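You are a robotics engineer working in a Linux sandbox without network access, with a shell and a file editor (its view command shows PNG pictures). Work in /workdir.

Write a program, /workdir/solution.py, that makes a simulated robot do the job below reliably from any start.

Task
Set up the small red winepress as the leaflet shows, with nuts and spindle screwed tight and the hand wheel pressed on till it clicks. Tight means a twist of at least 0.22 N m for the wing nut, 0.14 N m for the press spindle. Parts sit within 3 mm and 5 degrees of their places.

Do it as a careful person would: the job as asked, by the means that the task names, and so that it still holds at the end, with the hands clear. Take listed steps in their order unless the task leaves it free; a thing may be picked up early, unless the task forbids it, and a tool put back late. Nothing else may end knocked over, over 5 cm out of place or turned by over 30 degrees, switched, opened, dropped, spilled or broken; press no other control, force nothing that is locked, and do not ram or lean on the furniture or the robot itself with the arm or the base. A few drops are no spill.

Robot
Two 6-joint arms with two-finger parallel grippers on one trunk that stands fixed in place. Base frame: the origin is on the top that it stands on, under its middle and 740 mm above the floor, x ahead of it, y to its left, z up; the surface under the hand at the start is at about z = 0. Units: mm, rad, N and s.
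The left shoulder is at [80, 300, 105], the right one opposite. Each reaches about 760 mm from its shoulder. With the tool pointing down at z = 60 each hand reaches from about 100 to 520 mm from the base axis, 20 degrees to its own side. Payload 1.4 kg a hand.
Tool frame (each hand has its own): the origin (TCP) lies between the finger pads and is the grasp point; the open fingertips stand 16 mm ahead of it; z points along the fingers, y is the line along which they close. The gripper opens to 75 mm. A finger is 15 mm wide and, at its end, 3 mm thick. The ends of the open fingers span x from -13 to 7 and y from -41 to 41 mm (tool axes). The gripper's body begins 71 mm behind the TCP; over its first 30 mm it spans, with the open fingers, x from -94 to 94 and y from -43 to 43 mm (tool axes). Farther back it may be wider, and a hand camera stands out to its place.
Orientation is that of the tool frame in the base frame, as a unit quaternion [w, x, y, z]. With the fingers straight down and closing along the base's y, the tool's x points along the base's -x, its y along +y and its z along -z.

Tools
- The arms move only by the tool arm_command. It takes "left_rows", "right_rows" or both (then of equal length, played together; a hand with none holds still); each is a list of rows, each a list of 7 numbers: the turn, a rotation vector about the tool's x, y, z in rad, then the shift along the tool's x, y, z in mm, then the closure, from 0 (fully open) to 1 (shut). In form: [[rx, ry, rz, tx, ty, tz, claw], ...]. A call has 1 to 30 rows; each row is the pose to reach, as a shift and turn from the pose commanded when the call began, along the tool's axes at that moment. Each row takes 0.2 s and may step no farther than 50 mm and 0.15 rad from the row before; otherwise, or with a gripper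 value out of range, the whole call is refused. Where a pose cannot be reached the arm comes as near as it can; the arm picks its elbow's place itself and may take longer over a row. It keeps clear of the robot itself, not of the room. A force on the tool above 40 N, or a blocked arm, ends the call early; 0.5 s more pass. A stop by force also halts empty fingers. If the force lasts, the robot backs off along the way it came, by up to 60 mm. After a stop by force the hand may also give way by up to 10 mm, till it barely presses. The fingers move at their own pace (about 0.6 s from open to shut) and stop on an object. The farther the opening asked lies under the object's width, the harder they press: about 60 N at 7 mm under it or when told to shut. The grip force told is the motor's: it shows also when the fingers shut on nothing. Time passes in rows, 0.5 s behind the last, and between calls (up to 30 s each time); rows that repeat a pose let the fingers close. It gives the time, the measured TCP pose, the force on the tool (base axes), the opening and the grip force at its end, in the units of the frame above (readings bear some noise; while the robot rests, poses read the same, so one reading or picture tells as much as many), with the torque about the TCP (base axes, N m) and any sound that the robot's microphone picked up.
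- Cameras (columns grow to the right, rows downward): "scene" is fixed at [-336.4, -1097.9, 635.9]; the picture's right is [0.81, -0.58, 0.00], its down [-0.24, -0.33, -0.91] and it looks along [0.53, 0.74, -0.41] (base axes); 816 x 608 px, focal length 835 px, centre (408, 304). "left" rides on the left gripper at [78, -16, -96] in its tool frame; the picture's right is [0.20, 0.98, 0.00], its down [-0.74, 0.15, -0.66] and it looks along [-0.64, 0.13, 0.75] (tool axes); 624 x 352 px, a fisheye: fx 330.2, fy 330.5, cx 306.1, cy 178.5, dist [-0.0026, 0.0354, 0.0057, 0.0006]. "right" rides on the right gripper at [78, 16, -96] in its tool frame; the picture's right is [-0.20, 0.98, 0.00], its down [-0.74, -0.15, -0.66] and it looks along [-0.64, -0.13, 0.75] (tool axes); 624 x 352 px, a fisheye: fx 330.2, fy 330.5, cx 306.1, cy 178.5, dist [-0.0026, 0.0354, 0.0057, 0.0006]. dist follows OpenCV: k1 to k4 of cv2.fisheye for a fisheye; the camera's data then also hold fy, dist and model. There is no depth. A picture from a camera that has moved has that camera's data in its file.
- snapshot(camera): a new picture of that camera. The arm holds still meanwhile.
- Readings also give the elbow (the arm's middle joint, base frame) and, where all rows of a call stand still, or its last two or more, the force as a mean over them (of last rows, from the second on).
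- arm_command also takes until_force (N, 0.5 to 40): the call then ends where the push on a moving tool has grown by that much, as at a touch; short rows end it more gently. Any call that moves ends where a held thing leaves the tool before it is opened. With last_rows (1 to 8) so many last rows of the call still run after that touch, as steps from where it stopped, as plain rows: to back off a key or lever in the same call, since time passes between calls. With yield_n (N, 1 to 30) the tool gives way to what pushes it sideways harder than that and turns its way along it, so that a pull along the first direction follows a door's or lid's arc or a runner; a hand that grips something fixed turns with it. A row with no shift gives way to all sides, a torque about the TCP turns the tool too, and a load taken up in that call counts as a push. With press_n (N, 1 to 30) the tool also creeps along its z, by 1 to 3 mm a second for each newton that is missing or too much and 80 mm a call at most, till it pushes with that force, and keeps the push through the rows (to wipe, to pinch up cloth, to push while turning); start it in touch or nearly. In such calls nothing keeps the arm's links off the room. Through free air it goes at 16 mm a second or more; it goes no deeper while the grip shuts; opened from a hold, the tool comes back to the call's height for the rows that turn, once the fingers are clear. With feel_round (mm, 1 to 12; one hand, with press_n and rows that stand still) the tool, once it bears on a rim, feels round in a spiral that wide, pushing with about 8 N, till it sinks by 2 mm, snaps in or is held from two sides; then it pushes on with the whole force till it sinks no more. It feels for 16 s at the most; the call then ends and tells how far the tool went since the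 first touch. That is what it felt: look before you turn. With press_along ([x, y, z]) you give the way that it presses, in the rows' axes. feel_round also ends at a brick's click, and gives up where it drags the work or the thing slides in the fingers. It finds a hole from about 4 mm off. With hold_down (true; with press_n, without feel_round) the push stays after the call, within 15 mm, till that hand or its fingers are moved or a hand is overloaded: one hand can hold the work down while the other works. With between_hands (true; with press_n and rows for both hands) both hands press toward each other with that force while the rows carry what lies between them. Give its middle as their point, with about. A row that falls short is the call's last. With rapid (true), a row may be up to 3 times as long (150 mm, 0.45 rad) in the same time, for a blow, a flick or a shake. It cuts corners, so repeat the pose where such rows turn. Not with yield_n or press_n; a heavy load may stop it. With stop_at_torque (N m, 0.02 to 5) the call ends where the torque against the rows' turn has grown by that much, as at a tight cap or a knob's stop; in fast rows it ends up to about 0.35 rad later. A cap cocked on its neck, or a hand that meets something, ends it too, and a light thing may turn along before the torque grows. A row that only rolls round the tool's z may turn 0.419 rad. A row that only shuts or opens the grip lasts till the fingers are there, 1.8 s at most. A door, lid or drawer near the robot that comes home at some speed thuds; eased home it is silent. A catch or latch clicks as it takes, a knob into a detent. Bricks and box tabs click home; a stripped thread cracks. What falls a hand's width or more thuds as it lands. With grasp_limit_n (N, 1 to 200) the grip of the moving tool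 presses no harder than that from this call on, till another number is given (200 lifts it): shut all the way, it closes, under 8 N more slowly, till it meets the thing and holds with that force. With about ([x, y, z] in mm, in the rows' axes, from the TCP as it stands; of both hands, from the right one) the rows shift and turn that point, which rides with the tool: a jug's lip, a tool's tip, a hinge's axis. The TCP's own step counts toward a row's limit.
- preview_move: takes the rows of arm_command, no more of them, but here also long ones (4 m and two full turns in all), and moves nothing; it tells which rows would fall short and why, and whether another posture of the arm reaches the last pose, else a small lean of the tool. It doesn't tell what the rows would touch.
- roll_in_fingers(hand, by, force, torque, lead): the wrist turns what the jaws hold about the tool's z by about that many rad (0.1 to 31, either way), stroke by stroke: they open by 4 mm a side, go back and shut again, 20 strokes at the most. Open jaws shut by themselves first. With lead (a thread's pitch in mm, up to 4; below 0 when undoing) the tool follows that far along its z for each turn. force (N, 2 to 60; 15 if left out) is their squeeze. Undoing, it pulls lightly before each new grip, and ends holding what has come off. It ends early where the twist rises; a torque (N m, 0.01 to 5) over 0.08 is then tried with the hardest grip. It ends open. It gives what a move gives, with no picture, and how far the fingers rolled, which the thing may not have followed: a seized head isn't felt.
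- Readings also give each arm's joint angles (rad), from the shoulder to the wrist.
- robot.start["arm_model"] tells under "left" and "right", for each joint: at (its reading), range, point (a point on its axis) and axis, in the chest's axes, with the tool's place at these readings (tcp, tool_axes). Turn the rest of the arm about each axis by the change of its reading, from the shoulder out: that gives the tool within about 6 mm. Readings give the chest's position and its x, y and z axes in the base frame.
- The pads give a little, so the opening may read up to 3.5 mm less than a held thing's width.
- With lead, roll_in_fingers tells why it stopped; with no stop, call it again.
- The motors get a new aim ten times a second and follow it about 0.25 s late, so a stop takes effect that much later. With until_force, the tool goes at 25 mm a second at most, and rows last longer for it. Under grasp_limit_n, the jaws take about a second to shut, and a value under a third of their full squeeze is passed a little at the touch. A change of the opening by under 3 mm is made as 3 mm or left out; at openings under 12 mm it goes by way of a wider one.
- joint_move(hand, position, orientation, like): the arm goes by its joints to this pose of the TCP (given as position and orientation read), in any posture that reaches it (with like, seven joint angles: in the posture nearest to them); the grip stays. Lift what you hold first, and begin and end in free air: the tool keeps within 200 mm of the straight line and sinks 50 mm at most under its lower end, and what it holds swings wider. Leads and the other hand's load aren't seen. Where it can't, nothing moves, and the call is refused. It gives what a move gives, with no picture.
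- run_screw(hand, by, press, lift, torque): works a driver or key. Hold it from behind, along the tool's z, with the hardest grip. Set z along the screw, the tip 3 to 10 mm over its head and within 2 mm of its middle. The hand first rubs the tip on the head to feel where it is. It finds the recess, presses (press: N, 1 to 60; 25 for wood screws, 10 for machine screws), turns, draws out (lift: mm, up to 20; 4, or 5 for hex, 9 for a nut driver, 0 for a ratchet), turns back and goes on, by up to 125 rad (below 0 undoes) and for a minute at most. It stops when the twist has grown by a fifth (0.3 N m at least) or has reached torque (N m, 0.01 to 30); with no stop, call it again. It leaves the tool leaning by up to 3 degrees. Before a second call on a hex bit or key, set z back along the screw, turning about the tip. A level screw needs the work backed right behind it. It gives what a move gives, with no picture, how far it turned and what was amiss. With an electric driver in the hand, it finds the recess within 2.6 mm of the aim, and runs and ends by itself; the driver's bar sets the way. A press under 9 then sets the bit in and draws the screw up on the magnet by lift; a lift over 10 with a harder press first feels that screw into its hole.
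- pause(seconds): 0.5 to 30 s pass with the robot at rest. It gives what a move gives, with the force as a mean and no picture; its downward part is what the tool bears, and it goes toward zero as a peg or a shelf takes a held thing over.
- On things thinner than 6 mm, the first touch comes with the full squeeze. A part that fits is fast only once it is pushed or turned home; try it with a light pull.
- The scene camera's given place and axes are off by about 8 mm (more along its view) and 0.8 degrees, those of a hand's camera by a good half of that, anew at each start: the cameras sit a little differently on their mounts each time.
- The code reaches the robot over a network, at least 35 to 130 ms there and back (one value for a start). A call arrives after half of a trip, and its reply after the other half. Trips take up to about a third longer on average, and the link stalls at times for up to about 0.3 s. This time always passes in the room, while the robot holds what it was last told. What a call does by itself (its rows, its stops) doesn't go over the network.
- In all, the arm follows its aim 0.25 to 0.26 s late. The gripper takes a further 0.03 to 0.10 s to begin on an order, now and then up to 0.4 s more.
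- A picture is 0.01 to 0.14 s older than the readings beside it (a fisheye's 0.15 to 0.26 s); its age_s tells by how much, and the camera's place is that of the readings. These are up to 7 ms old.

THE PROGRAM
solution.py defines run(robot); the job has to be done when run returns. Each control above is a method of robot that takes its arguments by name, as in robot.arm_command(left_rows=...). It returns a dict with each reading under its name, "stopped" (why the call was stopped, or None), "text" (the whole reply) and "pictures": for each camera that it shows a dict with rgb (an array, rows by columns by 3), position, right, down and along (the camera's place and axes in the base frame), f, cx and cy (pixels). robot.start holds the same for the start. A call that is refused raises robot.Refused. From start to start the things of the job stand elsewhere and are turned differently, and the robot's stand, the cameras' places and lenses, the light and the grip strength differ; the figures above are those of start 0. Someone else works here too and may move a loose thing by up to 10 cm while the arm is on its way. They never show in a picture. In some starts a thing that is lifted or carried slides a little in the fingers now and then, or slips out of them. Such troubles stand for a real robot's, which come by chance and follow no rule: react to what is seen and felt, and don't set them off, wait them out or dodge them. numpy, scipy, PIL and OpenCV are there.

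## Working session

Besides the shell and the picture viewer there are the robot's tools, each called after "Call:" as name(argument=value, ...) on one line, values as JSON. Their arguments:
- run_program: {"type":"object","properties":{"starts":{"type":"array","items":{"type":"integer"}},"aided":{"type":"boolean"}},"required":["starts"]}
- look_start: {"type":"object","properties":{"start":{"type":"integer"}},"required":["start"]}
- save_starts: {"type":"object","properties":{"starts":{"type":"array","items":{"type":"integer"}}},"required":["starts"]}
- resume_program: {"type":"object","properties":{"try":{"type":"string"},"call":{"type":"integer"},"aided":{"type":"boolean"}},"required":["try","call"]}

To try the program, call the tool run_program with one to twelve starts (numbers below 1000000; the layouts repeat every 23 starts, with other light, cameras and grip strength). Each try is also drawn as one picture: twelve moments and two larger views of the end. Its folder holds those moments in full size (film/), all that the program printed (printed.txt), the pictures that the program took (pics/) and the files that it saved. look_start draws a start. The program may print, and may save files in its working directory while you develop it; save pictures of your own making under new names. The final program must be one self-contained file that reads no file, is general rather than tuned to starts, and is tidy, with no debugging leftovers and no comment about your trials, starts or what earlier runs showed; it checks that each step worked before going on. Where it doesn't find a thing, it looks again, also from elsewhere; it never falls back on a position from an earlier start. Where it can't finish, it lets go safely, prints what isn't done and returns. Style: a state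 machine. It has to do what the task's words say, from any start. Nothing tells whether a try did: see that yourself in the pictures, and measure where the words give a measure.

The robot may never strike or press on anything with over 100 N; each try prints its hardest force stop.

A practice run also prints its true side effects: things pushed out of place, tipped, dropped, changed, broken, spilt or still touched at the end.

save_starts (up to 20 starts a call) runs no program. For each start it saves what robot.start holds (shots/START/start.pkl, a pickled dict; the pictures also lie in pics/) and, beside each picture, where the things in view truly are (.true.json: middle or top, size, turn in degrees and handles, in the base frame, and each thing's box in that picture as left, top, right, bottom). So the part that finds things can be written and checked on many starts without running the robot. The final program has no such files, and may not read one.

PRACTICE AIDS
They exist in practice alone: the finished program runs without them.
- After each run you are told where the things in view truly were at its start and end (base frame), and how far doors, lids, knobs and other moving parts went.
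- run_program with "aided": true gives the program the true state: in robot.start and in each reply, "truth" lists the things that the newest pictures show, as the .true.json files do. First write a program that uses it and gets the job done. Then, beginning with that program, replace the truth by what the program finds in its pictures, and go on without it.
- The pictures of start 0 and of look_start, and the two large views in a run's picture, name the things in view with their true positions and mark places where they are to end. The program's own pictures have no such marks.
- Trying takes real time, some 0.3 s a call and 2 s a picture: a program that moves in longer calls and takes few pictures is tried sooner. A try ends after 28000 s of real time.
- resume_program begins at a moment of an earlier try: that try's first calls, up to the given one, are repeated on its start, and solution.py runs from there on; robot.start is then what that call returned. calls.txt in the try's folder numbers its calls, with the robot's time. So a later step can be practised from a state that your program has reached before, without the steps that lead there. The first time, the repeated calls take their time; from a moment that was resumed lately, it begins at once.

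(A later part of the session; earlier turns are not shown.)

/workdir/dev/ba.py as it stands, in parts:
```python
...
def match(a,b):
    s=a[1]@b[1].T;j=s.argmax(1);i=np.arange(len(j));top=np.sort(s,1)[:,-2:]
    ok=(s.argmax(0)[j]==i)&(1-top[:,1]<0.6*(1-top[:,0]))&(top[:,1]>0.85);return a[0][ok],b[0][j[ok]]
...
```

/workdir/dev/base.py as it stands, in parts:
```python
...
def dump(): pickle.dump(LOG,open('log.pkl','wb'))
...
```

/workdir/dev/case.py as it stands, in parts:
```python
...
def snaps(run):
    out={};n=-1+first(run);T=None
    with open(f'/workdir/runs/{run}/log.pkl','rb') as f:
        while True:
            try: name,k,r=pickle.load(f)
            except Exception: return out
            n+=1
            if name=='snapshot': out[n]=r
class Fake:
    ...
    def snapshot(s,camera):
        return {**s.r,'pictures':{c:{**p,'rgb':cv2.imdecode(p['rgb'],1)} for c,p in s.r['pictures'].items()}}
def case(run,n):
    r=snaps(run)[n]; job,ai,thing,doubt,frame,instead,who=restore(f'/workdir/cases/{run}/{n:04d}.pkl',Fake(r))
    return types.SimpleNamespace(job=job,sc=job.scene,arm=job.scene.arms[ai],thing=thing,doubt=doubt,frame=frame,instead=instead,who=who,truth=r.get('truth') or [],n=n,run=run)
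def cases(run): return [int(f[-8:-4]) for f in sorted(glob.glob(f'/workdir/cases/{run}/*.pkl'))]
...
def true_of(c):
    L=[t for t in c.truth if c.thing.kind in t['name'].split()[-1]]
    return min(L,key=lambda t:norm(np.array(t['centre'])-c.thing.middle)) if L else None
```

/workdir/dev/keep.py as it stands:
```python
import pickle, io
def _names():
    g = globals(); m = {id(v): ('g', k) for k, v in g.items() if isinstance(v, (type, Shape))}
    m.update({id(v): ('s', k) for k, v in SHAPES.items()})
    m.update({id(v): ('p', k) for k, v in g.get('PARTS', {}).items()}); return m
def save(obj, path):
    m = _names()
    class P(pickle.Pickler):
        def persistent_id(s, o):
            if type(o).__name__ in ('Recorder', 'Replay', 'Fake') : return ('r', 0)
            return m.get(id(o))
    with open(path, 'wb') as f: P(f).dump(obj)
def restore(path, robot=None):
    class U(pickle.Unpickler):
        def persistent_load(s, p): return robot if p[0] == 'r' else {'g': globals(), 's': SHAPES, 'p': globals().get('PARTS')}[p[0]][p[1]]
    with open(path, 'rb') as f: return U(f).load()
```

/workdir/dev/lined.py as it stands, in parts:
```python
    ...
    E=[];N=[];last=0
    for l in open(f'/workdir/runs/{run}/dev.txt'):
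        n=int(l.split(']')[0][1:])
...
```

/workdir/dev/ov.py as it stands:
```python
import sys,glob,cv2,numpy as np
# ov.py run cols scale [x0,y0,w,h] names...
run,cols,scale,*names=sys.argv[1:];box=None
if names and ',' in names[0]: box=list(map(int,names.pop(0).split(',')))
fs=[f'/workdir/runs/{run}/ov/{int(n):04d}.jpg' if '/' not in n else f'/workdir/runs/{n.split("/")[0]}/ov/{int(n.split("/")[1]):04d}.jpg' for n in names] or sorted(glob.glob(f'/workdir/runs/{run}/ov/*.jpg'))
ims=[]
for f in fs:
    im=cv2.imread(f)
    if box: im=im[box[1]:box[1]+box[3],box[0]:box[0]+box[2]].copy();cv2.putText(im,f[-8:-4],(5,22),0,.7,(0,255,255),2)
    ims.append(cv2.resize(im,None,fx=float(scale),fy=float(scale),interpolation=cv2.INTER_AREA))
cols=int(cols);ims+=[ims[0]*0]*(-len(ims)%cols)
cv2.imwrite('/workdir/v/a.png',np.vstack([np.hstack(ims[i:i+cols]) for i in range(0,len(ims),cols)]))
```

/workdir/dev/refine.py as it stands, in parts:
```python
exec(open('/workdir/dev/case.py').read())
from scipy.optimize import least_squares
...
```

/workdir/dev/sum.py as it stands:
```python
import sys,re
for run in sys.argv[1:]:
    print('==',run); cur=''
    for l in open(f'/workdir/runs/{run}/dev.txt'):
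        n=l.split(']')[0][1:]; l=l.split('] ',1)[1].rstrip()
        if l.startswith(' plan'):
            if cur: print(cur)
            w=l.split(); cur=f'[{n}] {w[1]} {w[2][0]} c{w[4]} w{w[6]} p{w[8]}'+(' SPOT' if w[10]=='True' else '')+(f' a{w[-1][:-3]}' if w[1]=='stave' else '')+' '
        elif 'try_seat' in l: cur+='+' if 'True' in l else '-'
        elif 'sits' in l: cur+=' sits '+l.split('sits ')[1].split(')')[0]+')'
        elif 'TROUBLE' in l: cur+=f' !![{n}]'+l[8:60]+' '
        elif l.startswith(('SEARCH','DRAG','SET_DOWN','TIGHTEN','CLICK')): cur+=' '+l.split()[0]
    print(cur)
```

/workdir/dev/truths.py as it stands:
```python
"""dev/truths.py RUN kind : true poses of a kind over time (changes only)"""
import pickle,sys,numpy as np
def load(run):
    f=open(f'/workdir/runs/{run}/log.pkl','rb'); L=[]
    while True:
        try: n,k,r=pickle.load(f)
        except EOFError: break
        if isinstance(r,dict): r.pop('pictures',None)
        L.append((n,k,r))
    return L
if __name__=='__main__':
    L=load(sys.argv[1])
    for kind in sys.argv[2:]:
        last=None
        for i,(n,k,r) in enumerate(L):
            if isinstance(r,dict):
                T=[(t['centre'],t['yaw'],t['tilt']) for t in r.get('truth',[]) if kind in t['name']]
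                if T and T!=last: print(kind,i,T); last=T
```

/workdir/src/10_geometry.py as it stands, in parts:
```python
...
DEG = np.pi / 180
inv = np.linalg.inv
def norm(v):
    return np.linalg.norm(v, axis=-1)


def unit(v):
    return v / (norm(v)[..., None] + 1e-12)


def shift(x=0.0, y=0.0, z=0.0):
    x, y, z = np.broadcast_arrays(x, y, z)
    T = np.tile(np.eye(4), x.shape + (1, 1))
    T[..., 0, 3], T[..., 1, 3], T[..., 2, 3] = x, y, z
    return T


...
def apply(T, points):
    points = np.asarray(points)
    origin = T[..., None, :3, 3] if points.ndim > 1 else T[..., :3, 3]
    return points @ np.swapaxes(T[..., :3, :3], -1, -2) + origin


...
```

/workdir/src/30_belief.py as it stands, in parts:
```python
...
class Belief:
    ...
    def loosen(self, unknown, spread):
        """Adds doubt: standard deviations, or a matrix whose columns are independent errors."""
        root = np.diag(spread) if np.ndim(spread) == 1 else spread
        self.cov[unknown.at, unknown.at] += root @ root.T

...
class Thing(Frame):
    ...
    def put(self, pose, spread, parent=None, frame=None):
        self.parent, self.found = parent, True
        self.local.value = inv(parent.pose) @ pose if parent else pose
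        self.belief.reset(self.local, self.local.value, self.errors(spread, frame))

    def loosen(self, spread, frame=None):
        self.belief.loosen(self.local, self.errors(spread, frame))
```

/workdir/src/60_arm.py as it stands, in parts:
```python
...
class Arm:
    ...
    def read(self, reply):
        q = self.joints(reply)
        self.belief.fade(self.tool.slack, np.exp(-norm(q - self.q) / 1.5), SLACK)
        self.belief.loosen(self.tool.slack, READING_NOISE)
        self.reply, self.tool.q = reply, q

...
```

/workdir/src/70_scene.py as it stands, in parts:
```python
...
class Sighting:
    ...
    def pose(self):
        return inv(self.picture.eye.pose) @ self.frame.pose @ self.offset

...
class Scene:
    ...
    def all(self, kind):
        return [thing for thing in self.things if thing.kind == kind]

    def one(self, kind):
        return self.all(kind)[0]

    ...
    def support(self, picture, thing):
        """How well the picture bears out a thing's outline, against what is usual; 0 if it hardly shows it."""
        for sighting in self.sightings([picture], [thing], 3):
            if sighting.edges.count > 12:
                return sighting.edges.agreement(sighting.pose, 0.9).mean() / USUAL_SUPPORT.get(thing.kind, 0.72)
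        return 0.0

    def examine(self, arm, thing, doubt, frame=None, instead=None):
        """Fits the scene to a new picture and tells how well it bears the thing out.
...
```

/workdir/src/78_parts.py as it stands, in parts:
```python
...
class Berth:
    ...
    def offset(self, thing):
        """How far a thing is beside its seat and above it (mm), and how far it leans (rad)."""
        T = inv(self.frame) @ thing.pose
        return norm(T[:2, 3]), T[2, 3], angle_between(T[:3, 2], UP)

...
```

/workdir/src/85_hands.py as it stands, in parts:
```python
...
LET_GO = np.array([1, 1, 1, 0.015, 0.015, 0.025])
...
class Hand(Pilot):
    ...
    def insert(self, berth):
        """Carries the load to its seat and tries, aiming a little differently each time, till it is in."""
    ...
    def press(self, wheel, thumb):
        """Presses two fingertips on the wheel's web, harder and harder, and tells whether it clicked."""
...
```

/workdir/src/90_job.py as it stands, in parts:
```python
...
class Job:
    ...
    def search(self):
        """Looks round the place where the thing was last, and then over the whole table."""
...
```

```bash
cd /workdir && python3 dev/truths.py 018_start5 yoke | head -5; python3 dev/truths.py 015_start0 parcel | head -4; python3 dev/truths.py 015_start2 beaker | head -3; python3 dev/truths.py 018_start0 parcel | head -4;  python3 dev/truths.py 018_start9 parcel | head -4; awk -F'[][]' '$2>=160 && $2<=185' runs/018_start5/dev.txt | cut -c1-130; python3 dev/sum.py 018_start5 | cut -c1-250
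```

```text
yoke 0 [([218.0, -1.0, 7.0], 177.0, 0)]
yoke 178 [([279.0, 25.0, 7.0], 176.0, 0)]
yoke 621 [([274.0, 33.0, 9.0], 176.0, 2)]
yoke 622 [([264.0, 42.0, 28.0], 176.0, 6)]
yoke 623 [([258.0, 46.0, 223.0], 175.0, 8)]
parcel 0 [([224.0, -451.0, 18.0], 164.0, 0)]
parcel 106 [([137.0, -466.0, 18.0], 165.0, 0)]
parcel 122 [([136.0, -466.0, 18.0], 165.0, 0)]
parcel 123 [([136.0, -465.0, 32.0], 165.0, 0)]
beaker 0 [([490.0, 313.0, 20.0], -6.0, 0)]
beaker 48 [([507.0, 220.0, 20.0], -5.0, 0)]
beaker 65 [([507.0, 220.0, 31.0], -5.0, 0)]
parcel 0 [([224.0, -451.0, 18.0], 164.0, 0)]
parcel 181 [([223.0, -451.0, 18.0], 163.0, 0)]
parcel 182 [([222.0, -451.0, 32.0], 163.0, 0)]
parcel 184 [([350.0, -110.0, 98.0], -69.0, 2)]
parcel 0 [([208.0, -377.0, 18.0], -172.0, 0)]
parcel 172 [([208.0, -377.0, 32.0], -172.0, 0)]
parcel 174 [([303.0, -112.0, 108.0], -177.0, 0)]
parcel 176 [([301.0, -110.0, 83.0], -177.0, 0)]
[160]   lined (-1.8 -1.7 5.8 | -0.6 0.7 0.0) want (2.1 0.8 7.0 | 0.0 0.0 0.0) F [-2.  -3.4 -3.3]
[161]   guided (-0.3 -0.1 4.1 | 0.4 0.1 -0.3) want (2.1 0.8 -1.0 | 0.0 0.0 0.0) F [-4.7 -4.4  1.1] open 18.5
[161]   try_seat False [2.13 0.78]
[165]  examine ring sup 0.97 moved (-0.0 -0.0 -0.1 | -0.1 0.0 -0.0) tool (-0.1 -0.2 0.3 | -0.0 0.0 -0.0)
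[166]   lined (-1.8 0.9 7.0 | -0.1 -0.0 -0.0) want (-2.2 0.9 7.0 | 0.0 0.0 0.0) F [-1.1 -2.1 -3.8]
[167]   guided (-0.5 1.2 3.8 | 0.4 -0.5 -0.4) want (-2.2 0.9 -1.0 | 0.0 0.0 0.0) F [-2.  -2.   1.1] open 18.5
[167]   try_seat False [-2.22  0.92]
[170] TROUBLE INSERT the ring doesn't go into its seat
[170] RECOVER ring t 446 real 663 cpu 43
[171] SET_DOWN ring t 448 real 667 cpu 44
[173]  examine ring sup 1.04 moved (-0.0 -0.0 -0.0 | 0.0 0.0 -0.0) tool (0.5 0.1 -0.3 | -0.1 0.1 0.1)
[175]   guided (0.9 12.1 3.7 | 2.5 -0.2 -0.0) want (0.0 0.0 -1.0 | 0.0 0.0 0.0) F [-0.6  0.3  0.9] open 18.5
[177]   let go
[178] TROUBLE SET_DOWN the right arm is held back
[178] RECOVER ring t 464 real 687 cpu 45
[178] CHOOSE ring t 464 real 687 cpu 45
[178]  plan ring right cost 2.1 w 18.6 pitch 15 spot False seat (0.0 0.0 56.0 | 0.0 0.0 0.0)
[178] FETCH ring t 464 real 687 cpu 46
[181]  examine ring sup 1.11 moved (1.5 0.2 0.0 | 0.0 0.0 -0.2) tool (2.0 0.5 0.6 | -0.1 0.3 0.0)
[183]  examine ring sup 1.10 moved (-0.2 0.3 -0.0 | 0.0 0.0 -0.1) tool (0.9 0.1 0.0 | 0.1 0.1 0.1)
[184] TROUBLE FETCH the right arm is held back
[184] RECOVER ring t 475 real 699 cpu 46
[185] CHOOSE ring t 477 real 701 cpu 46
[185]  plan ring right cost 2.3 w 18.6 pitch 20 spot False seat (0.0 0.0 56.0 | 0.0 0.0 0.0)
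[185] FETCH ring t 477 real 701 cpu 47
== 018_start5
[46] beaker r c1.2 w53 p-15 + sits (1.1 1.8 -0.2 | 1.4 -0.5 -0.4)
[70] ring r c2.4 w18.6 p25  !![81]FETCH the right arm is held back  !![82]RECOVER the right arm is held back  !![83]RECOVER the right arm is held back ---------- !![170]INSERT the ring doesn't go into its seat  SET_DOWN !![178]SET_DOWN the right arm 
[178] ring r c2.1 w18.6 p15  !![184]FETCH the right arm is held back 
[185] ring r c2.3 w18.6 p20 + sits (-0.0 0.0 -0.0 | -0.0 0.0 0.0)
[213] parcel r c2.3 w58 p20 + sits (-0.1 0.2 0.3 | 0.1 0.2 0.1)
[236] stave r c1.9 w26 p40 a45 + sits (0.0 0.0 0.0 | -0.0 0.0 0.0)
[257] stave r c2.0 w12 p35 a0 + sits (-0.0 0.0 0.0 | 0.0 0.0 0.0)
[279] stave r c1.8 w12 p35 a-45 + sits (0.0 0.0 0.0 | 0.0 0.0 0.0)
[302] stave r c2.0 w12 p40 a-90 + sits (-0.0 -0.0 0.0 | 0.0 0.0 0.0)
[323] stave r c2.0 w12 p40 a90 -+ sits (0.0 0.0 -0.0 | -0.0 -0.0 -0.0)
[350] stave r c1.9 w12 p40 a135 ---+ sits (-0.0 -0.0 0.0 | -0.0 0.0 0.0)
[398] stave r c2.3 w12 p45 a180 ---------- !![487]INSERT the stave doesn't go into its seat ---+ sits (0.0 0.0 0.0 | -0.0 0.0 -0.0)
[517] stave l c3.2 w12 p40 a-135 + sits (-0.0 0.0 0.0 | -0.0 0.0 -0.0)
[543] hoop l c3.5 w15 p40 + sits (0.0 0.0 -0.0 | -0.0 -0.0 0.0)
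[570] plunger r c1.3 w27.8 p25 + sits (0.6 -1.3 0.2 | -0.0 -0.2 0.3)
[595] yoke r c3.1 w27.8 p-30  SEARCH
[607] yoke l c3.1 w27.8 p45  !![621]FETCH the left arm is held back  !![622]RECOVER the left arm is held back  !![623]RECOVER the left arm is held back  !![624]RECOVER the left arm is held back  !![625]RECOVER the left arm is held back  SET_DOWN
```

```bash
cd /workdir && export OMP_NUM_THREADS=1 OPENBLAS_NUM_THREADS=1; cat > dev/x4.py <<'E'
exec(open('/workdir/dev/case.py').read())
import re
TRUE={0:(0,-3),1:(-1,2),3:(-1.5,-2),7:(-1,0),9:(-2,-1),13:(-1.3,0.7),21:(0,1),5:None}
for s in (0,1,3,7,9,13,21):
    run=f'018_start{s}'; txt=open(f'runs/{run}/dev.txt').read()
    n0=int(re.findall(r'\[(\d+)\] CHECK plunger',txt)[0]); n=[k for k in cases(run) if k>n0][0]
    out=f'{s} true {TRUE[s]}'
    for mode in ('free','flat','flat+loose','flat+pressonly'):
        c=case(run,n); sc=c.sc; t=c.thing; b=c.job.berth; hoop=sc.one('hoop')
        if mode!='free':
            T=inv(b.frame)@t.pose; t.put(b.frame@shift(*T[:2,3]),np.array([1.5,1.5,.2,.003,.003,.03]),b.base,b.frame)
        if 'loose' in mode or 'only' in mode:
            hoop.loosen(np.array([1.5,1.5,.1,.003,.003,.01]))
            for st in sc.all('stave'): st.loosen(np.array([.3,.3,0,.015,.015,0]),st.pose)
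        if 'only' in mode:
            sc.parts=lambda: [sc.press,t]
        sup=sc.examine(c.arm,t,2*LET_GO*(1 if mode=='free' else 0.01))
        T=inv(b.frame)@t.pose; H=inv(b.frame)@hoop.pose
        out+=f' | {mode} {T[:3,3]} {sup:.2f}'+(f' hoop {H[:2,3]}' if 'loose' in mode else '')
    print(out, 'sight',unit(t.middle-c.arm.eye.pose[:3,3]))
E
timeout 500 python3 dev/x4.py
```

```text
0 true (0, -3) | free [ 1.03 -2.5  -0.13] 1.05 | flat [ 0.95 -2.54 -0.02] 1.08 | flat+loose [ 0.86 -2.59 -0.04] 1.09 hoop [-1.14  1.52] | flat+pressonly [ 0.88 -2.58 -0.04] 1.07 sight [ 0.6   0.25 -0.76]
1 true (-1, 2) | free [-0.58  1.02  0.56] 1.13 | flat [-0.37  1.33  0.11] 1.06 | flat+loose [-0.81  1.43  0.08] 1.11 hoop [-3.32  1.16] | flat+pressonly [-1.32  1.34 -0.01] 1.12 sight [ 0.8  -0.1  -0.59]
3 true (-1.5, -2) | free [-0.86 -1.17 -0.03] 1.12 | flat [-0.99 -1.29  0.03] 1.13 | flat+loose [-1.19 -1.34 -0.01] 1.12 hoop [-1.83  1.12] | flat+pressonly [-1.1  -1.21  0.02] 1.14 sight [ 0.54  0.39 -0.75]
7 true (-1, 0) | free [-0.89  0.74  0.01] 1.11 | flat [-0.83  0.74  0.  ] 1.09 | flat+loose [-0.85  0.66  0.  ] 1.11 hoop [-0.87 -0.75] | flat+pressonly [-0.86  0.66  0.01] 1.11 sight [ 0.64  0.27 -0.72]
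9 true (-2, -1) | free [-0.82 -0.5  -0.28] 1.13 | flat [-1.05 -0.65 -0.02] 1.13 | flat+loose [-1.17 -0.84 -0.04] 1.12 hoop [-2.58  1.01] | flat+pressonly [-1.09 -0.75 -0.04] 1.12 sight [ 0.59  0.22 -0.78]
13 true (-1.3, 0.7) | free [-0.24  0.3   0.11] 1.08 | flat [-0.17  0.41  0.01] 1.11 | flat+loose [-0.53  0.33 -0.04] 1.05 hoop [-3.25 -0.27] | flat+pressonly [-0.49  0.39 -0.03] 1.05 sight [ 0.65  0.11 -0.75]
21 true (0, 1) | free [0.49 1.8  0.07] 1.18 | flat [ 0.51  1.8  -0.01] 1.18 | flat+loose [ 0.56  1.59 -0.02] 1.19 hoop [-0.08 -0.54] | flat+pressonly [ 0.56  1.65 -0.  ] 1.19 sight [ 0.63  0.26 -0.73]
```

```bash
cd /workdir && export OMP_NUM_THREADS=1 OPENBLAS_NUM_THREADS=1; cat > dev/x5.py <<'E'
# error of the load's estimate (relative to the press) after each look near the seat, split along / across the sight
exec(open('/workdir/dev/case.py').read())
import re,collections
AX={0:(353,-110),1:(353,240),3:(303,-110),5:None,7:(353,-110),9:(303,-110),13:(353,240),21:(353,-160)}
rows=[]
for s in map(int,sys.argv[2:]):
    run=f'018_start{s}'
    for n in cases(run):
        c=case(run,n)
        if c.who!='look_at_load' or c.job.berth is None or c.job.berth.offset(c.thing)[0]>20: continue
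        t=true_of(c); sc=c.sc
        pic=c.arm.snapshot()
        sup=sc.examine(c.arm,c.thing,c.doubt,c.frame,c.instead)
        bs=sc.support(pic,c.job.berth.base); ps=sc.support(pic,sc.press)
        ring=[x for x in snaps(run)[cases(run)[-1]].get('truth',[]) if 0]
        P=sc.press.pose; est=apply(inv(P),c.thing.middle); sight=unit((c.thing.middle-c.arm.eye.pose[:3,3])*[1,1,0])@P[:3,:3]
        rows.append(dict(s=s,n=n,kind=c.thing.kind,est=est,true=t and t['centre'],sight=sight,sup=sup,base=bs,press=ps,P=P,above=c.job.berth.offset(c.thing)[1],pitch=c.job.hand.hold.pitch/DEG,w=c.job.hand.hold.width))
pickle.dump(rows,open(sys.argv[1],'wb'))
E
(timeout 560 python3 dev/x5.py v/x5a.pkl 0 1 3 5 &  timeout 560 python3 dev/x5.py v/x5b.pkl 7 9 13 21; wait); python3 dev/truths.py 018_start5 ring | tail -1; python3 dev/truths.py 018_start3 ring | tail -1;python3 dev/truths.py 018_start13 ring | tail -2
```

```text
ring 568 [([352.0, -160.0, 67.0], -45.0, 0)]
ring 872 [([304.0, -110.0, 67.0], -135.0, 0)]
ring 289 [([353.0, 240.0, 67.0], 133.0, 0)]
ring 791 [([353.0, 239.0, 67.0], 133.0, 0)]
```

```bash
cd /workdir && cat > dev/x6.py <<'E'
import pickle,numpy as np,sys
np.set_printoptions(precision=2,suppress=True,linewidth=200)
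R=sum((pickle.load(open(f,'rb')) for f in sys.argv[1:]),[])
AX={0:(353,-110),1:(353,240),3:(303,-110),5:(353,-160),7:(353,-110),9:(303,-110),13:(353,240),21:(353,-160)}
for kind in 'beaker ring parcel stave hoop plunger yoke nut spindle wheel'.split():
    K=[r for r in R if r['kind']==kind]
    E=[]
    for r in K:
        if r['true'] is None or (r['s']==9 and r['n']>1027): continue
        e=r['est']-(np.array(r['true'])-[*AX[r['s']],0])
        if np.linalg.norm(e)>12: continue
        s=r['sight']; E.append([e[:2]@s[:2],s[0]*e[1]-s[1]*e[0],e[2],r['w']])
    E=np.array(E)
    print(kind,len(K),'sup min %.2f'%min(r['sup'] for r in K),'base',np.percentile([r['base'] for r in K],[0,10,50]),'press',np.percentile([r['press'] for r in K],[0,10,50]))
    for w in (np.unique(E[:,3]) if len(E) else []): 
        F=E[E[:,3]==w,:3]; print('    w',w,len(F),'mean along/across/z',F.mean(0),'sd',F.std(0),'max',np.abs(F).max(0))
E
python3 dev/x6.py v/x5a.pkl v/x5b.pkl
```

```text
beaker 23 sup min 0.85 base [0.76 0.8  0.88] press [0.76 0.8  0.88]
    w 53.0 23 mean along/across/z [-0.02 -0.03 -0.17] sd [0.58 0.39 0.5 ] max [1.35 0.74 1.19]
ring 27 sup min 0.96 base [0.92 0.95 1.01] press [0.92 0.95 1.01]
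    w 18.6 27 mean along/across/z [-0.12 -0.04 -0.07] sd [0.27 0.37 0.32] max [0.82 0.67 0.69]
parcel 16 sup min 1.19 base [0.96 1.02 1.06] press [0.96 1.02 1.06]
    w 58.0 16 mean along/across/z [ 0.07 -0.15 -1.34] sd [0.32 0.28 0.51] max [0.75 0.74 2.13]
stave 167 sup min 0.71 base [0.   0.68 0.91] press [0.61 0.73 0.9 ]
    w 12.0 137 mean along/across/z [-1.06 -0.1  -0.05] sd [1.29 0.39 0.79] max [7.32 1.15 3.47]
    w 26.0 30 mean along/across/z [-0.94 -0.05  0.06] sd [0.68 0.33 0.69] max [2.02 0.69 1.65]
hoop 17 sup min 1.01 base [0.68 0.79 0.86] press [0.69 0.73 0.84]
    w 15.0 17 mean along/across/z [ 0.14 -0.16  0.54] sd [0.33 0.36 0.43] max [0.7  0.88 1.35]
plunger 17 sup min 0.90 base [0.85 0.89 0.95] press [0.85 0.89 0.95]
    w 27.8 17 mean along/across/z [1.51 0.02 0.3 ] sd [0.44 0.33 0.28] max [2.2  0.73 0.84]
yoke 14 sup min 0.89 base [0.   0.   0.39] press [0.   0.   0.39]
    w 27.8 14 mean along/across/z [0.07 0.03 0.48] sd [0.54 0.33 0.54] max [1.16 0.69 1.35]
nut 30 sup min 0.77 base [0.4  0.65 0.82] press [0.4  0.65 0.82]
    w 37.6 30 mean along/across/z [0.05 0.09 0.23] sd [0.74 0.37 0.57] max [2.01 1.08 1.51]
spindle 15 sup min 0.74 base [1.   1.02 1.07] press [0.   0.   0.55]
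wheel 14 sup min 0.92 base [1.03 1.13 1.23] press [0.   0.07 0.87]
```

```bash
cd /workdir && cat > dev/x7.py <<'E'
import pickle,numpy as np,sys
np.set_printoptions(precision=1,suppress=True,linewidth=200)
R=sum((pickle.load(open(f,'rb')) for f in sys.argv[1:]),[])
AX={0:(353,-110),1:(353,240),3:(303,-110),5:(353,-160),7:(353,-110),9:(303,-110),13:(353,240),21:(353,-160)}
last=None;out=''
for r in R:
    if r['kind']!='stave' or r['true'] is None: continue
    e=r['est']-(np.array(r['true'])-[*AX[r['s']],0]); s=r['sight']
    if last is None or r['s']!=last['s'] or r['n']-last['n']>12: out+=('\n' if last is None or r['s']!=last['s'] else ' ')+f"| {r['s']}/{r['n']} w{r['w']} p{r['pitch']:.0f}:"
    out+=f" {e[:2]@s[:2]:.1f}"; last=r
print(out)
E
python3 dev/x7.py v/x5a.pkl v/x5b.pkl; python3 dev/ov.py 018_start5 3 0.8 330,0,600,460 412 418 425
```

```text
| 0/206 w12 p30: -1.2 -1.6 | 0/234 w12 p40: -1.3 -1.2 | 0/254 w12 p45: 0.3 -0.3 | 0/280 w12 p50: -1.1 -0.9 | 0/304 w12 p40: -0.3 -1.0 | 0/329 w12 p60: -1.8 -1.4 -1.2 -1.7 -0.3 | 0/379 w12 p30: -0.7 -0.6 | 0/403 w12 p30: -0.8 -1.0
| 1/135 w26 p20: -0.9 -0.7 -0.9 | 1/161 w12 p30: -0.6 -0.6 | 1/183 w26 p20: -0.4 -1.1 | 1/203 w12 p20: -1.2 -0.7 | 1/227 w12 p30: -0.4 -0.9 | 1/247 w12 p25: 0.2 -0.4 | 1/268 w12 p15: -0.0 -0.1 | 1/288 w12 p25: -0.8 -0.5
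| 3/158 w26 p30: -1.1 -0.9 | 3/178 w12 p35: -1.0 -1.4 | 3/199 w12 p35: -0.3 0.1 0.5 | 3/225 w12 p45: -0.6 -1.2 | 3/249 w26 p25: -1.4 -1.4 | 3/273 w12 p30: 0.2 1.5 | 3/297 w12 p20: -0.2 -0.7 | 3/322 w26 p50: -1.1 -2.0
| 5/248 w26 p40: 0.4 0.9 | 5/269 w12 p35: -0.9 -1.5 | 5/291 w12 p35: -1.1 -1.4 | 5/315 w12 p40: 0.7 0.1 | 5/335 w12 p40: -1.1 -1.6 -2.0 | 5/362 w12 p40: -4.5 -5.7 -6.4 -7.3 -1.5 | 5/411 w12 p45: -0.8 -2.6 -3.2 -1.4 -0.9 -2.0 -2.7 -3.0 -2.2 -2.0 -2.1 -1.3 -2.4 -1.8 -1.8 -2.4 | 5/531 w12 p40: 0.3 -0.2
| 7/126 w12 p30: -0.2 -1.1 | 7/152 w12 p50: -1.5 -2.5 | 7/193 w12 p30: -1.3 -1.4 | 7/214 w12 p60: 0.7 0.3 | 7/238 w12 p35: 0.2 -1.0 -0.9 | 7/271 w12 p35: -0.3 -0.5 | 7/293 w12 p30: -0.3 -0.7 -0.0 | 7/345 w12 p25: -0.1 -0.5
| 9/198 w12 p25: -1.1 -1.7 | 9/221 w12 p30: -0.4 -0.7 | 9/245 w12 p35: -0.5 0.6 0.6 | 9/297 w12 p20: -3.0 -2.8 -2.6 -3.1 -3.6 -2.1 -3.9 -0.7 -2.8 | 9/367 w12 p30: 0.4 -0.5 | 9/391 w26 p25: -0.4 -0.2 | 9/415 w12 p20: -0.2 0.4 | 9/457 w12 p25: -0.6 -0.8
| 13/137 w26 p20: -0.7 -0.2 | 13/160 w12 p30: -0.1 -0.7 | 13/180 w26 p20: -1.2 -1.3 | 13/202 w12 p20: -0.9 -0.5 | 13/225 w12 p30: -1.6 -2.0 | 13/245 w12 p25: -0.4 -0.6 | 13/266 w12 p15: -0.2 -0.1 | 13/286 w12 p25: -0.3 -0.6
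| 21/131 w26 p25: -0.2 -0.9 | 21/151 w12 p40: -0.4 -0.8 | 21/194 w12 p30: -0.1 0.0 | 21/218 w26 p50: -1.1 -0.4 | 21/240 w12 p45: -0.6 -0.5 | 21/264 w26 p45: -1.1 -1.5 -1.0 -2.0 -2.0 -1.5 -1.9 | 21/323 w12 p35: -0.0 0.4 0.0 | 21/375 w12 p25: -0.6 -0.1[ WARN:0@0.006] global loadsave.cpp:275 findDecoder imread_('/workdir/runs/018_start5/ov/0412.jpg'): can't open/read file: check file path/integrity
Traceback (most recent call last):
  File "/workdir/dev/ov.py", line 9, in <module>
    if box: im=im[box[1]:box[1]+box[3],box[0]:box[0]+box[2]].copy();cv2.putText(im,f[-8:-4],(5,22),0,.7,(0,255,255),2)
               ~~^^^^^^^^^^^^^^^^^^^^^^^^^^^^^^^^^^^^^^^^^^^
TypeError: 'NoneType' object is not subscriptable
```

```bash
cd /workdir && python3 dev/ov.py 018_start5 3 0.9 330,0,560,480 5/362 5/411 018_start9/297 2>&1 | tail -1; python3 dev/ov.py 018_start5 3 0.9 330,0,560,480 362 411 018_start9/297;  awk -F'[][]' '$2>=350 && $2<=385' runs/018_start5/dev.txt | cut -c1-130
```

```text
TypeError: 'NoneType' object is not subscriptable
[350]  examine stave sup 1.01 moved (-1.9 -3.5 -1.4 | -1.6 0.3 -1.2) tool (0.3 -0.1 0.5 | 0.0 0.0 0.0)
[350]   sits (0.0 0.0 -0.0 | -0.0 -0.0 -0.0) ([352.0, -113.0, 101.0], -90.0, 0)
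[350] ADVANCE stave t 869 real 1208 cpu 97
[350] CHOOSE stave t 869 real 1208 cpu 97
[350]  plan stave right cost 1.9 w 12 pitch 40 spot False seat (-33.5 33.5 0.0 | 0.0 0.0 135.0)
[350] FETCH stave t 869 real 1209 cpu 98
[353]  examine stave sup 0.86 moved (-0.4 0.1 -0.0 | 0.0 0.0 0.7) tool (-1.9 -0.6 -0.9 | -0.2 -0.1 0.4)
[355]  examine stave sup 0.77 moved (0.2 -0.2 -0.0 | 0.0 0.0 -0.0) tool (1.3 -0.5 0.8 | 0.1 0.2 -0.0)
[360]  examine stave sup 1.02 moved (-0.0 1.8 -0.7 | 1.7 -0.0 -0.7) tool (0.0 1.2 -0.9 | -0.2 -0.0 0.0)
[360]   took right open 11.1 w 12 pitch 40 grip 49.5
[360] INSERT stave t 887 real 1226 cpu 100
[362]  examine stave sup 0.89 moved (0.5 4.8 0.0 | 0.8 -0.2 -1.2) tool (-0.2 0.0 0.7 | -0.0 0.0 -0.0)
[364]  examine stave sup 0.86 moved (0.1 3.6 1.2 | 3.5 -0.1 0.0) tool (0.1 0.1 -0.1 | -0.0 0.0 -0.0)
[365]   lined (-0.4 -0.0 26.2 | -0.1 0.0 -0.0) want (0.0 0.0 25.5 | 0.0 0.0 0.0) F [ 1.1  0.2 -0.5]
[366]   guided (1.3 0.8 19.8 | -0.5 0.0 0.3) want (0.0 0.0 16.0 | 0.0 0.0 0.0) F [-0.9 -1.1  3. ] open 11.1
[366]   try_seat False [0. 0.]
[370]  examine stave sup 0.89 moved (0.2 1.5 0.0 | 0.5 -0.2 -0.4) tool (-0.1 0.0 0.2 | -0.0 0.1 0.1)
[374]   lined (-0.4 1.5 25.3 | -0.1 -0.2 -0.1) want (-1.2 1.1 25.5 | 0.0 0.0 0.0) F [ 0.4 -0.9 -0.3]
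[375]   guided (-0.9 1.4 21.4 | -0.3 -0.1 -0.1) want (-1.2 1.1 16.0 | 0.0 0.0 0.0) F [-0.4  0.   3.2] open 11.1
[375]   try_seat False [-1.18  1.08]
[379]  examine stave sup 0.82 moved (0.1 0.7 0.1 | 0.2 -0.1 -0.1) tool (0.8 -1.2 -0.1 | 0.2 0.1 0.2)
[383]   lined (1.0 -1.5 25.0 | 0.1 0.0 -0.0) want (0.2 -2.3 25.5 | 0.0 0.0 0.0) F [-0.7 -0.6 -0.2]
[384]   guided (0.9 -1.5 20.5 | -0.0 0.0 -0.1) want (0.2 -2.3 16.0 | 0.0 0.0 0.0) F [-1.2 -0.1  2.6] open 11.1
[384]   try_seat False [ 0.2  -2.25]
```

View /workdir/v/a.png

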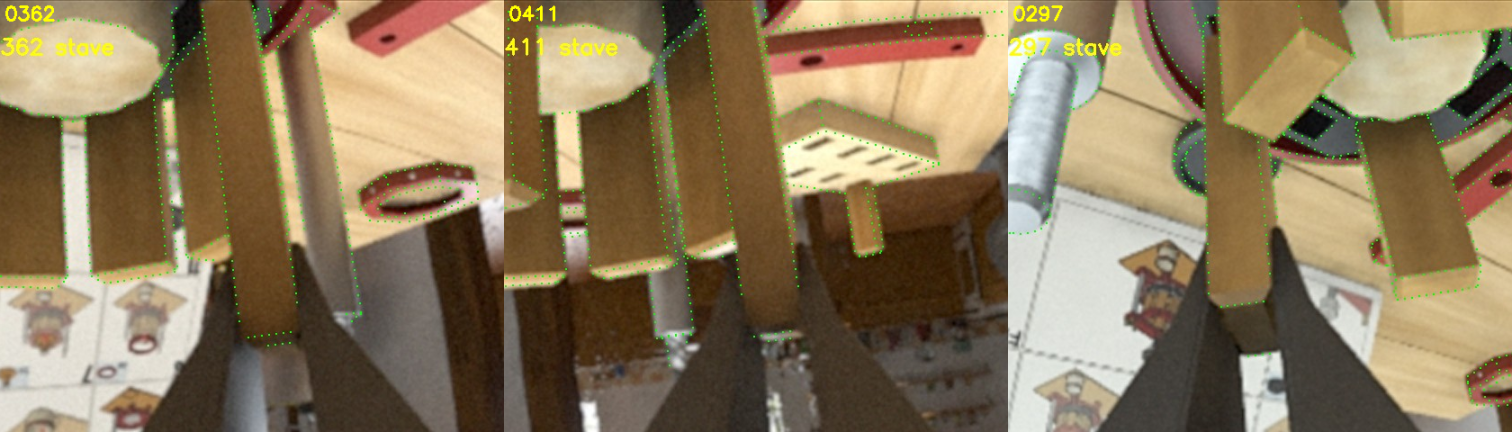

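```bash
cd /workdir && export OMP_NUM_THREADS=1 OPENBLAS_NUM_THREADS=1; cat > dev/x8.py <<'E'
# true in-hand motion between replies: the thing's true centre in the (read) tool frame, jumps within a hold
exec(open('/workdir/dev/load.py').read())
sys.path.insert(0,'/workdir/dev')
from truths import load
import re
for run in sys.argv[1:]:
    L=load(run); ev=[]
    for l in open(f'runs/{run}/dev.txt'):
        m=re.match(r'\[(\d+)\]\s+(took (\w+)|let go|TROUBLE.*left the tool|FETCH (\w+))',l)
        if m: ev.append((int(m[1]),m[2].split()[0],m[3] or m[4]))
    kind=None; out=[]
    for (n0,a,x),(n1,b,_) in zip(ev,ev[1:]):
        if a=='FETCH': kind=x
        if a!='took': continue
        prev=None
        for i in range(n0-2,n1-2):
            r=L[i][2]
            if not isinstance(r,dict) or not r.get('truth'): continue
            w,X,Y,Z=r[x+'_orientation']; R=Rotation.from_quat([X,Y,Z,w]).as_matrix(); p=np.array(r[x+'_position'])
            T=[t for t in r['truth'] if kind in t['name'].split()[-1]]
            if not T: continue
            t=min(T,key=lambda t:norm(np.array(t['centre'])-p)); d=np.array(t['centre'])-p
            if norm(d)>90: continue
            cur=(R.T@d,R,p,t['tilt'],i)
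            if prev is not None and norm(cur[0]-prev[0])>4.5: out.append(f"[{prev[4]}-{i}] {kind} world {R@(cur[0]-prev[0])} travel {norm(p-prev[2]):.0f} tilt {prev[3]}>{t['tilt']}")
            prev=cur
    print(run,*out,sep='\n   ')
E
timeout 300 python3 dev/x8.py 018_start{0,1,3,5,7,9,13,21} | cut -c1-120 | head -90; grep -h "examine" runs/018_*/dev.txt | awk '{gsub(/[()]/,""); if (($7>3||$7<-3||$8>3||$8<-3||$9>3||$9<-3)) print}' | wc -l
```

```text
69Traceback (most recent call last):
  File "/workdir/dev/x8.py", line 19, in <module>
    w,X,Y,Z=r[x+'_orientation']; R=Rotation.from_quat([X,Y,Z,w]).as_matrix(); p=np.array(r[x+'_position'])
            ~^^^^^^^^^^^^^^^^^^
KeyError: 'right_orientation'
```

```bash
cd /workdir && export OMP_NUM_THREADS=1 OPENBLAS_NUM_THREADS=1; sed -i "s/if not isinstance(r,dict) or not r.get('truth'): continue/if not isinstance(r,dict) or not r.get('truth') or x+'_orientation' not in r: continue/" dev/x8.py; timeout 300 python3 dev/x8.py 018_start{0,1,3,5,7,9,13,21} | cut -c1-120 > /tmp/x8.txt; wc -l /tmp/x8.txt; head -70 /tmp/x8.txt
```

```text
126 /tmp/x8.txt
018_start0
   [91-93] ring world [-3.04  8.17 -3.91] travel 359 tilt 1>2
   [182-184] parcel world [ 0.56 -5.11 -2.9 ] travel 372 tilt 0>2
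   [203-205] stave world [ 2.28  6.55 -1.41] travel 386 tilt 0>2
   [231-233] stave world [-8.52 -5.06  1.92] travel 296 tilt 0>0
   [251-253] stave world [-6.61 -0.12  1.73] travel 330 tilt 0>1
   [326-328] stave world [-5.07 -0.39  0.5 ] travel 331 tilt 0>0
   [376-378] stave world [-2.97  5.17 -2.93] travel 380 tilt 0>2
   [400-402] stave world [ 0.74  5.22 -4.19] travel 439 tilt 0>1
   [460-462] plunger world [-0.1  -4.4  -1.92] travel 239 tilt 1>0
   [486-488] yoke world [-7.45 -2.96  1.28] travel 230 tilt 2>2
   [701-702] nut world [-1.06 -8.   -5.14] travel 492 tilt 94>156
   [702-703] nut world [ 7.92 -3.48 -0.27] travel 391 tilt 156>120
   [727-729] nut world [0.15 6.81 1.34] travel 208 tilt 121>65
   [729-730] nut world [ 0.65  8.74 -2.17] travel 43 tilt 65>1
018_start1
   [55-57] beaker world [-9.45  9.11 -0.  ] travel 123 tilt 1>1
   [112-114] parcel world [ 3.85 -5.6   8.31] travel 348 tilt 0>1
   [132-134] stave world [2.02 4.54 2.75] travel 296 tilt 0>1
   [158-160] stave world [-7.61 -1.47 -0.37] travel 298 tilt 1>2
   [200-202] stave world [-5.61  0.83  0.98] travel 192 tilt 1>1
   [224-226] stave world [-2.16  3.86  1.36] travel 266 tilt 0>1
   [244-246] stave world [-5.57  2.34  1.43] travel 293 tilt 0>2
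   [265-267] stave world [-3.34  5.27  1.81] travel 351 tilt 0>1
   [285-287] stave world [-6.48  2.75  1.34] travel 407 tilt 0>1
   [307-309] hoop world [-0.8   4.34  3.28] travel 520 tilt 2>1
   [331-333] plunger world [ 1.27 -5.5   5.16] travel 435 tilt 2>0
   [352-354] yoke world [-8.61 -0.77 -7.76] travel 329 tilt 1>57
   [354-355] yoke world [3.73 4.62 3.23] travel 233 tilt 57>1
   [379-381] nut world [ 37.32 -47.16 -12.6 ] travel 237 tilt 90>1
   [586-588] nut world [ 35.53 -27.92   6.91] travel 415 tilt 91>122
   [667-669] nut world [ 24.5   23.82 -45.78] travel 451 tilt 120>1
018_start3
   [55-57] beaker world [ -3.72 -34.82  -1.35] travel 262 tilt 0>0
   [61-62] beaker world [-20.02 -19.9   -2.86] travel 68 tilt 3>0
   [66-67] beaker world [ 9.44 -1.6  -3.76] travel 171 tilt 3>15
   [84-86] beaker world [  6.03 -18.42  -0.64] travel 167 tilt 0>1
   [108-110] ring world [ 1.27  5.36 -2.46] travel 341 tilt 2>2
   [132-134] parcel world [ 11.28 -22.78   2.61] travel 450 tilt 0>0
   [155-157] stave world [21.49 -2.65  0.6 ] travel 271 tilt 1>2
   [175-177] stave world [-30.23 -14.75  -1.33] travel 358 tilt 0>3
   [196-198] stave world [-17.35   5.89  -1.93] travel 347 tilt 0>2
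   [222-224] stave world [3.91 7.49 2.85] travel 390 tilt 0>0
   [246-248] stave world [10.23  9.15 -1.42] travel 353 tilt 0>3
   [294-296] stave world [ 1.97  8.72 -3.42] travel 419 tilt 0>1
   [319-321] stave world [20.6   1.76  4.49] travel 438 tilt 1>0
   [341-343] hoop world [ 6.79  7.99 -3.4 ] travel 537 tilt 2>2
   [366-368] plunger world [  4.33 -14.63  -0.58] travel 246 tilt 0>1
   [388-390] yoke world [-19.76 -19.73   0.09] travel 249 tilt 2>1
   [415-417] nut world [ -1.11  -7.95 -10.71] travel 337 tilt 90>1
   [596-598] nut world [ 0.28 10.51 -0.68] travel 303 tilt 92>85
   [598-599] nut world [-4.43 18.76 -1.3 ] travel 168 tilt 85>90
   [623-625] nut world [  0.12 -20.11  -1.76] travel 385 tilt 90>42
   [625-626] nut world [  5.21 -14.89  -9.56] travel 301 tilt 42>1
   [628-630] nut world [-0.23  5.69  3.48] travel 11 tilt 1>0
   [809-811] spindle world [-5.79 -9.46 -7.56] travel 201 tilt 82>47
   [811-812] spindle world [ -9.3   -8.3  -15.05] travel 138 tilt 47>2
018_start5
   [198-200] ring world [-4.05  1.57  1.19] travel 369 tilt 2>26
   [245-247] stave world [-3.02 -0.43  6.96] travel 330 tilt 1>6
   [266-268] stave world [0.15 1.06 5.82] travel 335 tilt 1>2
   [288-290] stave world [ 0.4  -0.72  8.21] travel 438 tilt 0>2
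   [312-314] stave world [-1.64  0.34  6.74] travel 389 tilt 0>2
   [332-334] stave world [-2.6   0.93  6.3 ] travel 332 tilt 1>2
   [359-361] stave world [-1.87  1.12  9.28] travel 393 tilt 0>1
   [408-410] stave world [0.96 2.   6.73] travel 415 tilt 1>2
   [556-557] hoop world [-3.07 -1.08 -3.77] travel 443 tilt 4>2
018_start7
   [77-79] ring world [-3.57 -3.01 -3.09] travel 284 tilt 2>2
   [101-103] parcel world [-10.94  -2.54   3.59] travel 287 tilt 0>47
```

```bash
cd /workdir && python3 - <<'E'
import re,glob
for f in sorted(glob.glob('runs/01[58]_*/dev.txt')):
    held=False; L=open(f).read().split('\n'); first=False
    for i,l in enumerate(L):
        if 'took' in l: held=True; first=True
        if 'let go' in l or 'CHOOSE' in l: held=False
        m=re.search(r'examine (\w+) sup (\S+) moved \((.*?) \| (.*?)\)',l)
        if m and (held or 'took' in L[i+1]):
            a=[float(x) for x in m[3].split()]; b=[float(x) for x in m[4].split()]
            if max(map(abs,a))>2.4 or max(map(abs,b))>2.4: print(f[5:-8],l.split()[0],m[1],m[2],a,b,'LIFT' if not held else 'first' if first else '')
            if held: first=False
E
```

```text
015_start0 [58] beaker 0.78 [-1.1, 0.0, -2.9] [-0.1, 0.5, 1.3] LIFT
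015_start0 [147] stave 1.02 [2.9, 0.7, 1.0] [0.4, -1.7, -0.3] LIFT
015_start0 [170] stave 1.03 [0.5, 0.0, 5.5] [0.0, 0.5, -0.8] LIFT
015_start0 [172] stave 1.03 [-1.5, 0.2, -0.2] [0.5, 3.9, 0.6] first
015_start2 [117] parcel 1.37 [-1.5, -4.7, 1.6] [-0.3, 1.2, 0.4] first
015_start2 [119] parcel 1.67 [1.2, 3.2, -0.8] [-1.9, -0.8, -0.4] 
015_start2 [154] stave 0.90 [2.3, -0.1, 1.8] [0.2, -3.3, 0.6] LIFT
015_start2 [256] stave 0.81 [-7.3, -0.4, -0.6] [-0.5, 9.1, -0.1] 
015_start2 [266] stave 1.00 [4.2, 0.4, 4.5] [0.4, -4.8, 0.2] 
015_start2 [290] stave 0.95 [-2.8, -0.0, -0.2] [-0.0, 1.8, 0.0] 
015_start2 [298] stave 0.90 [-3.8, 0.1, -0.1] [0.0, 2.4, 0.1] 
015_start2 [306] stave 1.06 [-18.3, 0.1, 0.6] [0.0, 13.7, 0.2] 
015_start2 [314] stave 0.98 [-9.5, 0.8, 0.6] [0.7, 6.2, 0.1] 
015_start2 [322] stave 1.04 [-12.5, 0.2, 1.1] [0.2, 8.3, -0.0] 
015_start2 [330] stave 1.08 [-16.4, 0.3, 1.4] [0.2, 11.4, -0.3] 
015_start2 [338] stave 1.13 [-13.3, -0.0, 0.6] [-0.0, 9.0, -0.5] 
015_start2 [346] stave 0.96 [-6.4, 0.5, -0.1] [0.4, 3.9, 0.7] 
015_start21 [149] stave 1.00 [-4.3, -0.2, 0.3] [0.2, 5.5, -1.5] LIFT
015_start21 [242] stave 1.02 [-4.1, 0.2, -0.1] [0.2, 2.8, -0.3] 
015_start21 [346] stave 1.10 [3.0, -0.9, -0.6] [-0.4, -3.2, -0.9] LIFT
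015_start21 [416] stave 1.17 [0.4, -2.5, 0.7] [-1.9, -0.1, 0.0] LIFT
015_start21 [514] stave 1.17 [0.1, 1.0, -0.9] [2.8, 0.2, 0.1] LIFT
015_start21 [556] stave 1.17 [-1.1, -3.6, 0.8] [-2.5, 0.7, -0.5] LIFT
015_start21 [612] stave 1.01 [-2.9, -0.8, 2.0] [-0.5, 1.4, -1.4] LIFT
015_start21 [614] stave 0.93 [-1.0, 0.3, -3.2] [0.2, 0.4, -0.1] first
015_start21 [625] stave 0.98 [-11.6, 0.8, 1.5] [0.7, 8.4, -0.3] 
015_start21 [749] nut 1.00 [-1.0, -5.9, -2.8] [-14.7, 2.7, 1.3] first
018_start0 [185] parcel 1.19 [0.2, 1.8, -2.7] [1.4, -0.2, -0.4] first
018_start0 [377] stave 1.07 [0.8, -0.3, 0.6] [-1.0, -0.3, 2.5] LIFT
018_start0 [440] hoop 1.10 [-0.0, -0.2, -4.8] [0.2, 0.1, 0.1] 
018_start1 [181] stave 1.07 [-5.8, 0.2, -1.0] [-0.5, 8.0, 2.9] LIFT
018_start1 [183] stave 1.09 [4.8, -0.0, 2.7] [0.9, -8.7, -1.6] first
018_start13 [135] stave 0.89 [-6.9, -1.8, 0.4] [-1.1, 5.9, 1.9] LIFT
018_start13 [137] stave 1.03 [7.1, 0.8, 0.8] [0.6, -7.0, -0.4] first
018_start13 [319] hoop 1.08 [-0.2, -1.1, -2.7] [-0.2, 0.1, 0.1] LIFT
018_start21 [85] ring 1.12 [0.0, -0.1, -2.9] [0.2, -0.1, 0.1] first
018_start21 [238] stave 1.21 [-0.0, -2.8, -0.2] [-1.8, 0.0, -0.2] LIFT
018_start21 [240] stave 0.99 [-0.6, 4.6, 1.3] [3.5, 0.4, -0.2] first
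018_start21 [262] stave 0.90 [-2.8, 0.1, 2.1] [0.0, 2.2, 0.7] LIFT
018_start21 [264] stave 0.89 [3.7, -0.2, -0.8] [0.0, -3.0, 0.0] first
018_start3 [56] beaker 0.84 [-0.7, -5.7, -1.2] [0.6, -0.1, -0.6] LIFT
018_start3 [58] beaker 0.92 [0.9, 4.8, 1.4] [-1.0, -0.3, 0.2] first
018_start3 [247] stave 1.05 [2.8, -0.5, 0.8] [-0.3, -2.4, 0.6] LIFT
018_start3 [249] stave 0.99 [-3.5, -0.6, 0.7] [-0.4, 1.3, 0.3] first
018_start3 [597] nut 0.81 [-0.3, 1.3, 3.7] [-1.6, 1.6, 4.6] LIFT
018_start5 [246] stave 0.86 [-9.9, 2.6, -2.5] [1.7, 6.8, -0.9] LIFT
018_start5 [248] stave 1.11 [9.5, -1.2, 0.3] [-0.7, -5.9, 0.7] first
018_start5 [313] stave 0.89 [0.1, 4.7, -1.1] [2.7, -0.1, -1.5] LIFT
018_start5 [315] stave 0.97 [-0.3, -6.8, 1.5] [-4.3, 0.4, 1.7] first
018_start5 [333] stave 0.94 [0.4, 4.5, -0.5] [2.4, -0.2, -1.6] LIFT
018_start5 [362] stave 0.89 [0.5, 4.8, 0.0] [0.8, -0.2, -1.2] first
018_start5 [364] stave 0.86 [0.1, 3.6, 1.2] [3.5, -0.1, 0.0] 
018_start5 [388] stave 1.02 [-0.2, -9.5, 1.4] [-4.9, 0.5, 3.6] 
018_start5 [409] stave 0.87 [-0.0, 2.7, -0.2] [1.8, 0.0, -0.9] LIFT
018_start5 [411] stave 0.77 [0.1, -4.1, -1.3] [-2.5, 0.0, 0.5] first
018_start5 [413] stave 0.76 [0.3, 2.9, 0.7] [2.6, -0.3, -0.1] 
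018_start5 [428] stave 0.78 [-0.2, -2.5, -0.7] [-2.4, 0.2, 0.3] 
018_start5 [444] stave 0.82 [0.3, 4.5, -0.7] [3.3, -0.3, -0.3] 
018_start5 [492] stave 0.78 [0.2, 2.6, 0.6] [2.5, -0.2, -0.0] 
018_start7 [105] parcel 1.37 [0.1, -0.8, -1.5] [-2.7, -0.2, 0.7] first
018_start7 [236] stave 1.13 [1.6, -3.9, 0.3] [-2.2, -0.2, 5.7] LIFT
018_start7 [238] stave 0.98 [0.1, 3.3, 0.2] [1.1, -0.1, 0.0] first
018_start7 [249] stave 1.03 [-1.3, 0.6, 0.0] [0.3, 0.1, -6.2] 
018_start7 [872] spindle 1.20 [-0.0, 0.9, -1.5] [0.3, 0.1, -3.8] first
018_start9 [196] stave 1.03 [0.5, -3.6, 1.0] [-2.3, -0.1, 2.3] LIFT
018_start9 [198] stave 0.94 [-1.0, 2.5, -0.1] [1.3, 0.5, -2.1] first
018_start9 [243] stave 1.03 [-0.7, -2.6, 1.7] [-1.7, 0.5, -0.3] LIFT
018_start9 [297] stave 0.79 [0.7, 4.6, -1.3] [3.5, -0.5, -0.2] first
018_start9 [332] stave 0.98 [0.5, 2.6, 0.1] [1.4, -0.3, -0.4] 
018_start9 [340] stave 0.94 [-1.2, -6.6, 1.4] [-4.4, 1.0, 0.8] 
018_start9 [347] stave 1.00 [0.9, 4.5, -1.2] [3.4, -0.7, -0.5] 
018_start9 [367] stave 1.07 [-0.7, -0.1, 0.3] [-0.4, 0.1, -2.5] first
018_start9 [389] stave 1.24 [-4.1, -0.9, -0.1] [-0.8, 6.4, -0.2] LIFT
018_start9 [391] stave 1.00 [4.8, 0.2, 1.6] [0.4, -7.7, -0.4] first
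018_start9 [415] stave 0.92 [-0.9, 1.8, 0.1] [0.9, 0.4, -2.5] first
018_start9 [438] stave 1.07 [4.2, 0.4, 0.7] [0.2, -3.1, 0.4] first
018_start9 [528] plunger 1.01 [-0.3, 1.4, -6.4] [0.9, 0.1, 0.8] first
```

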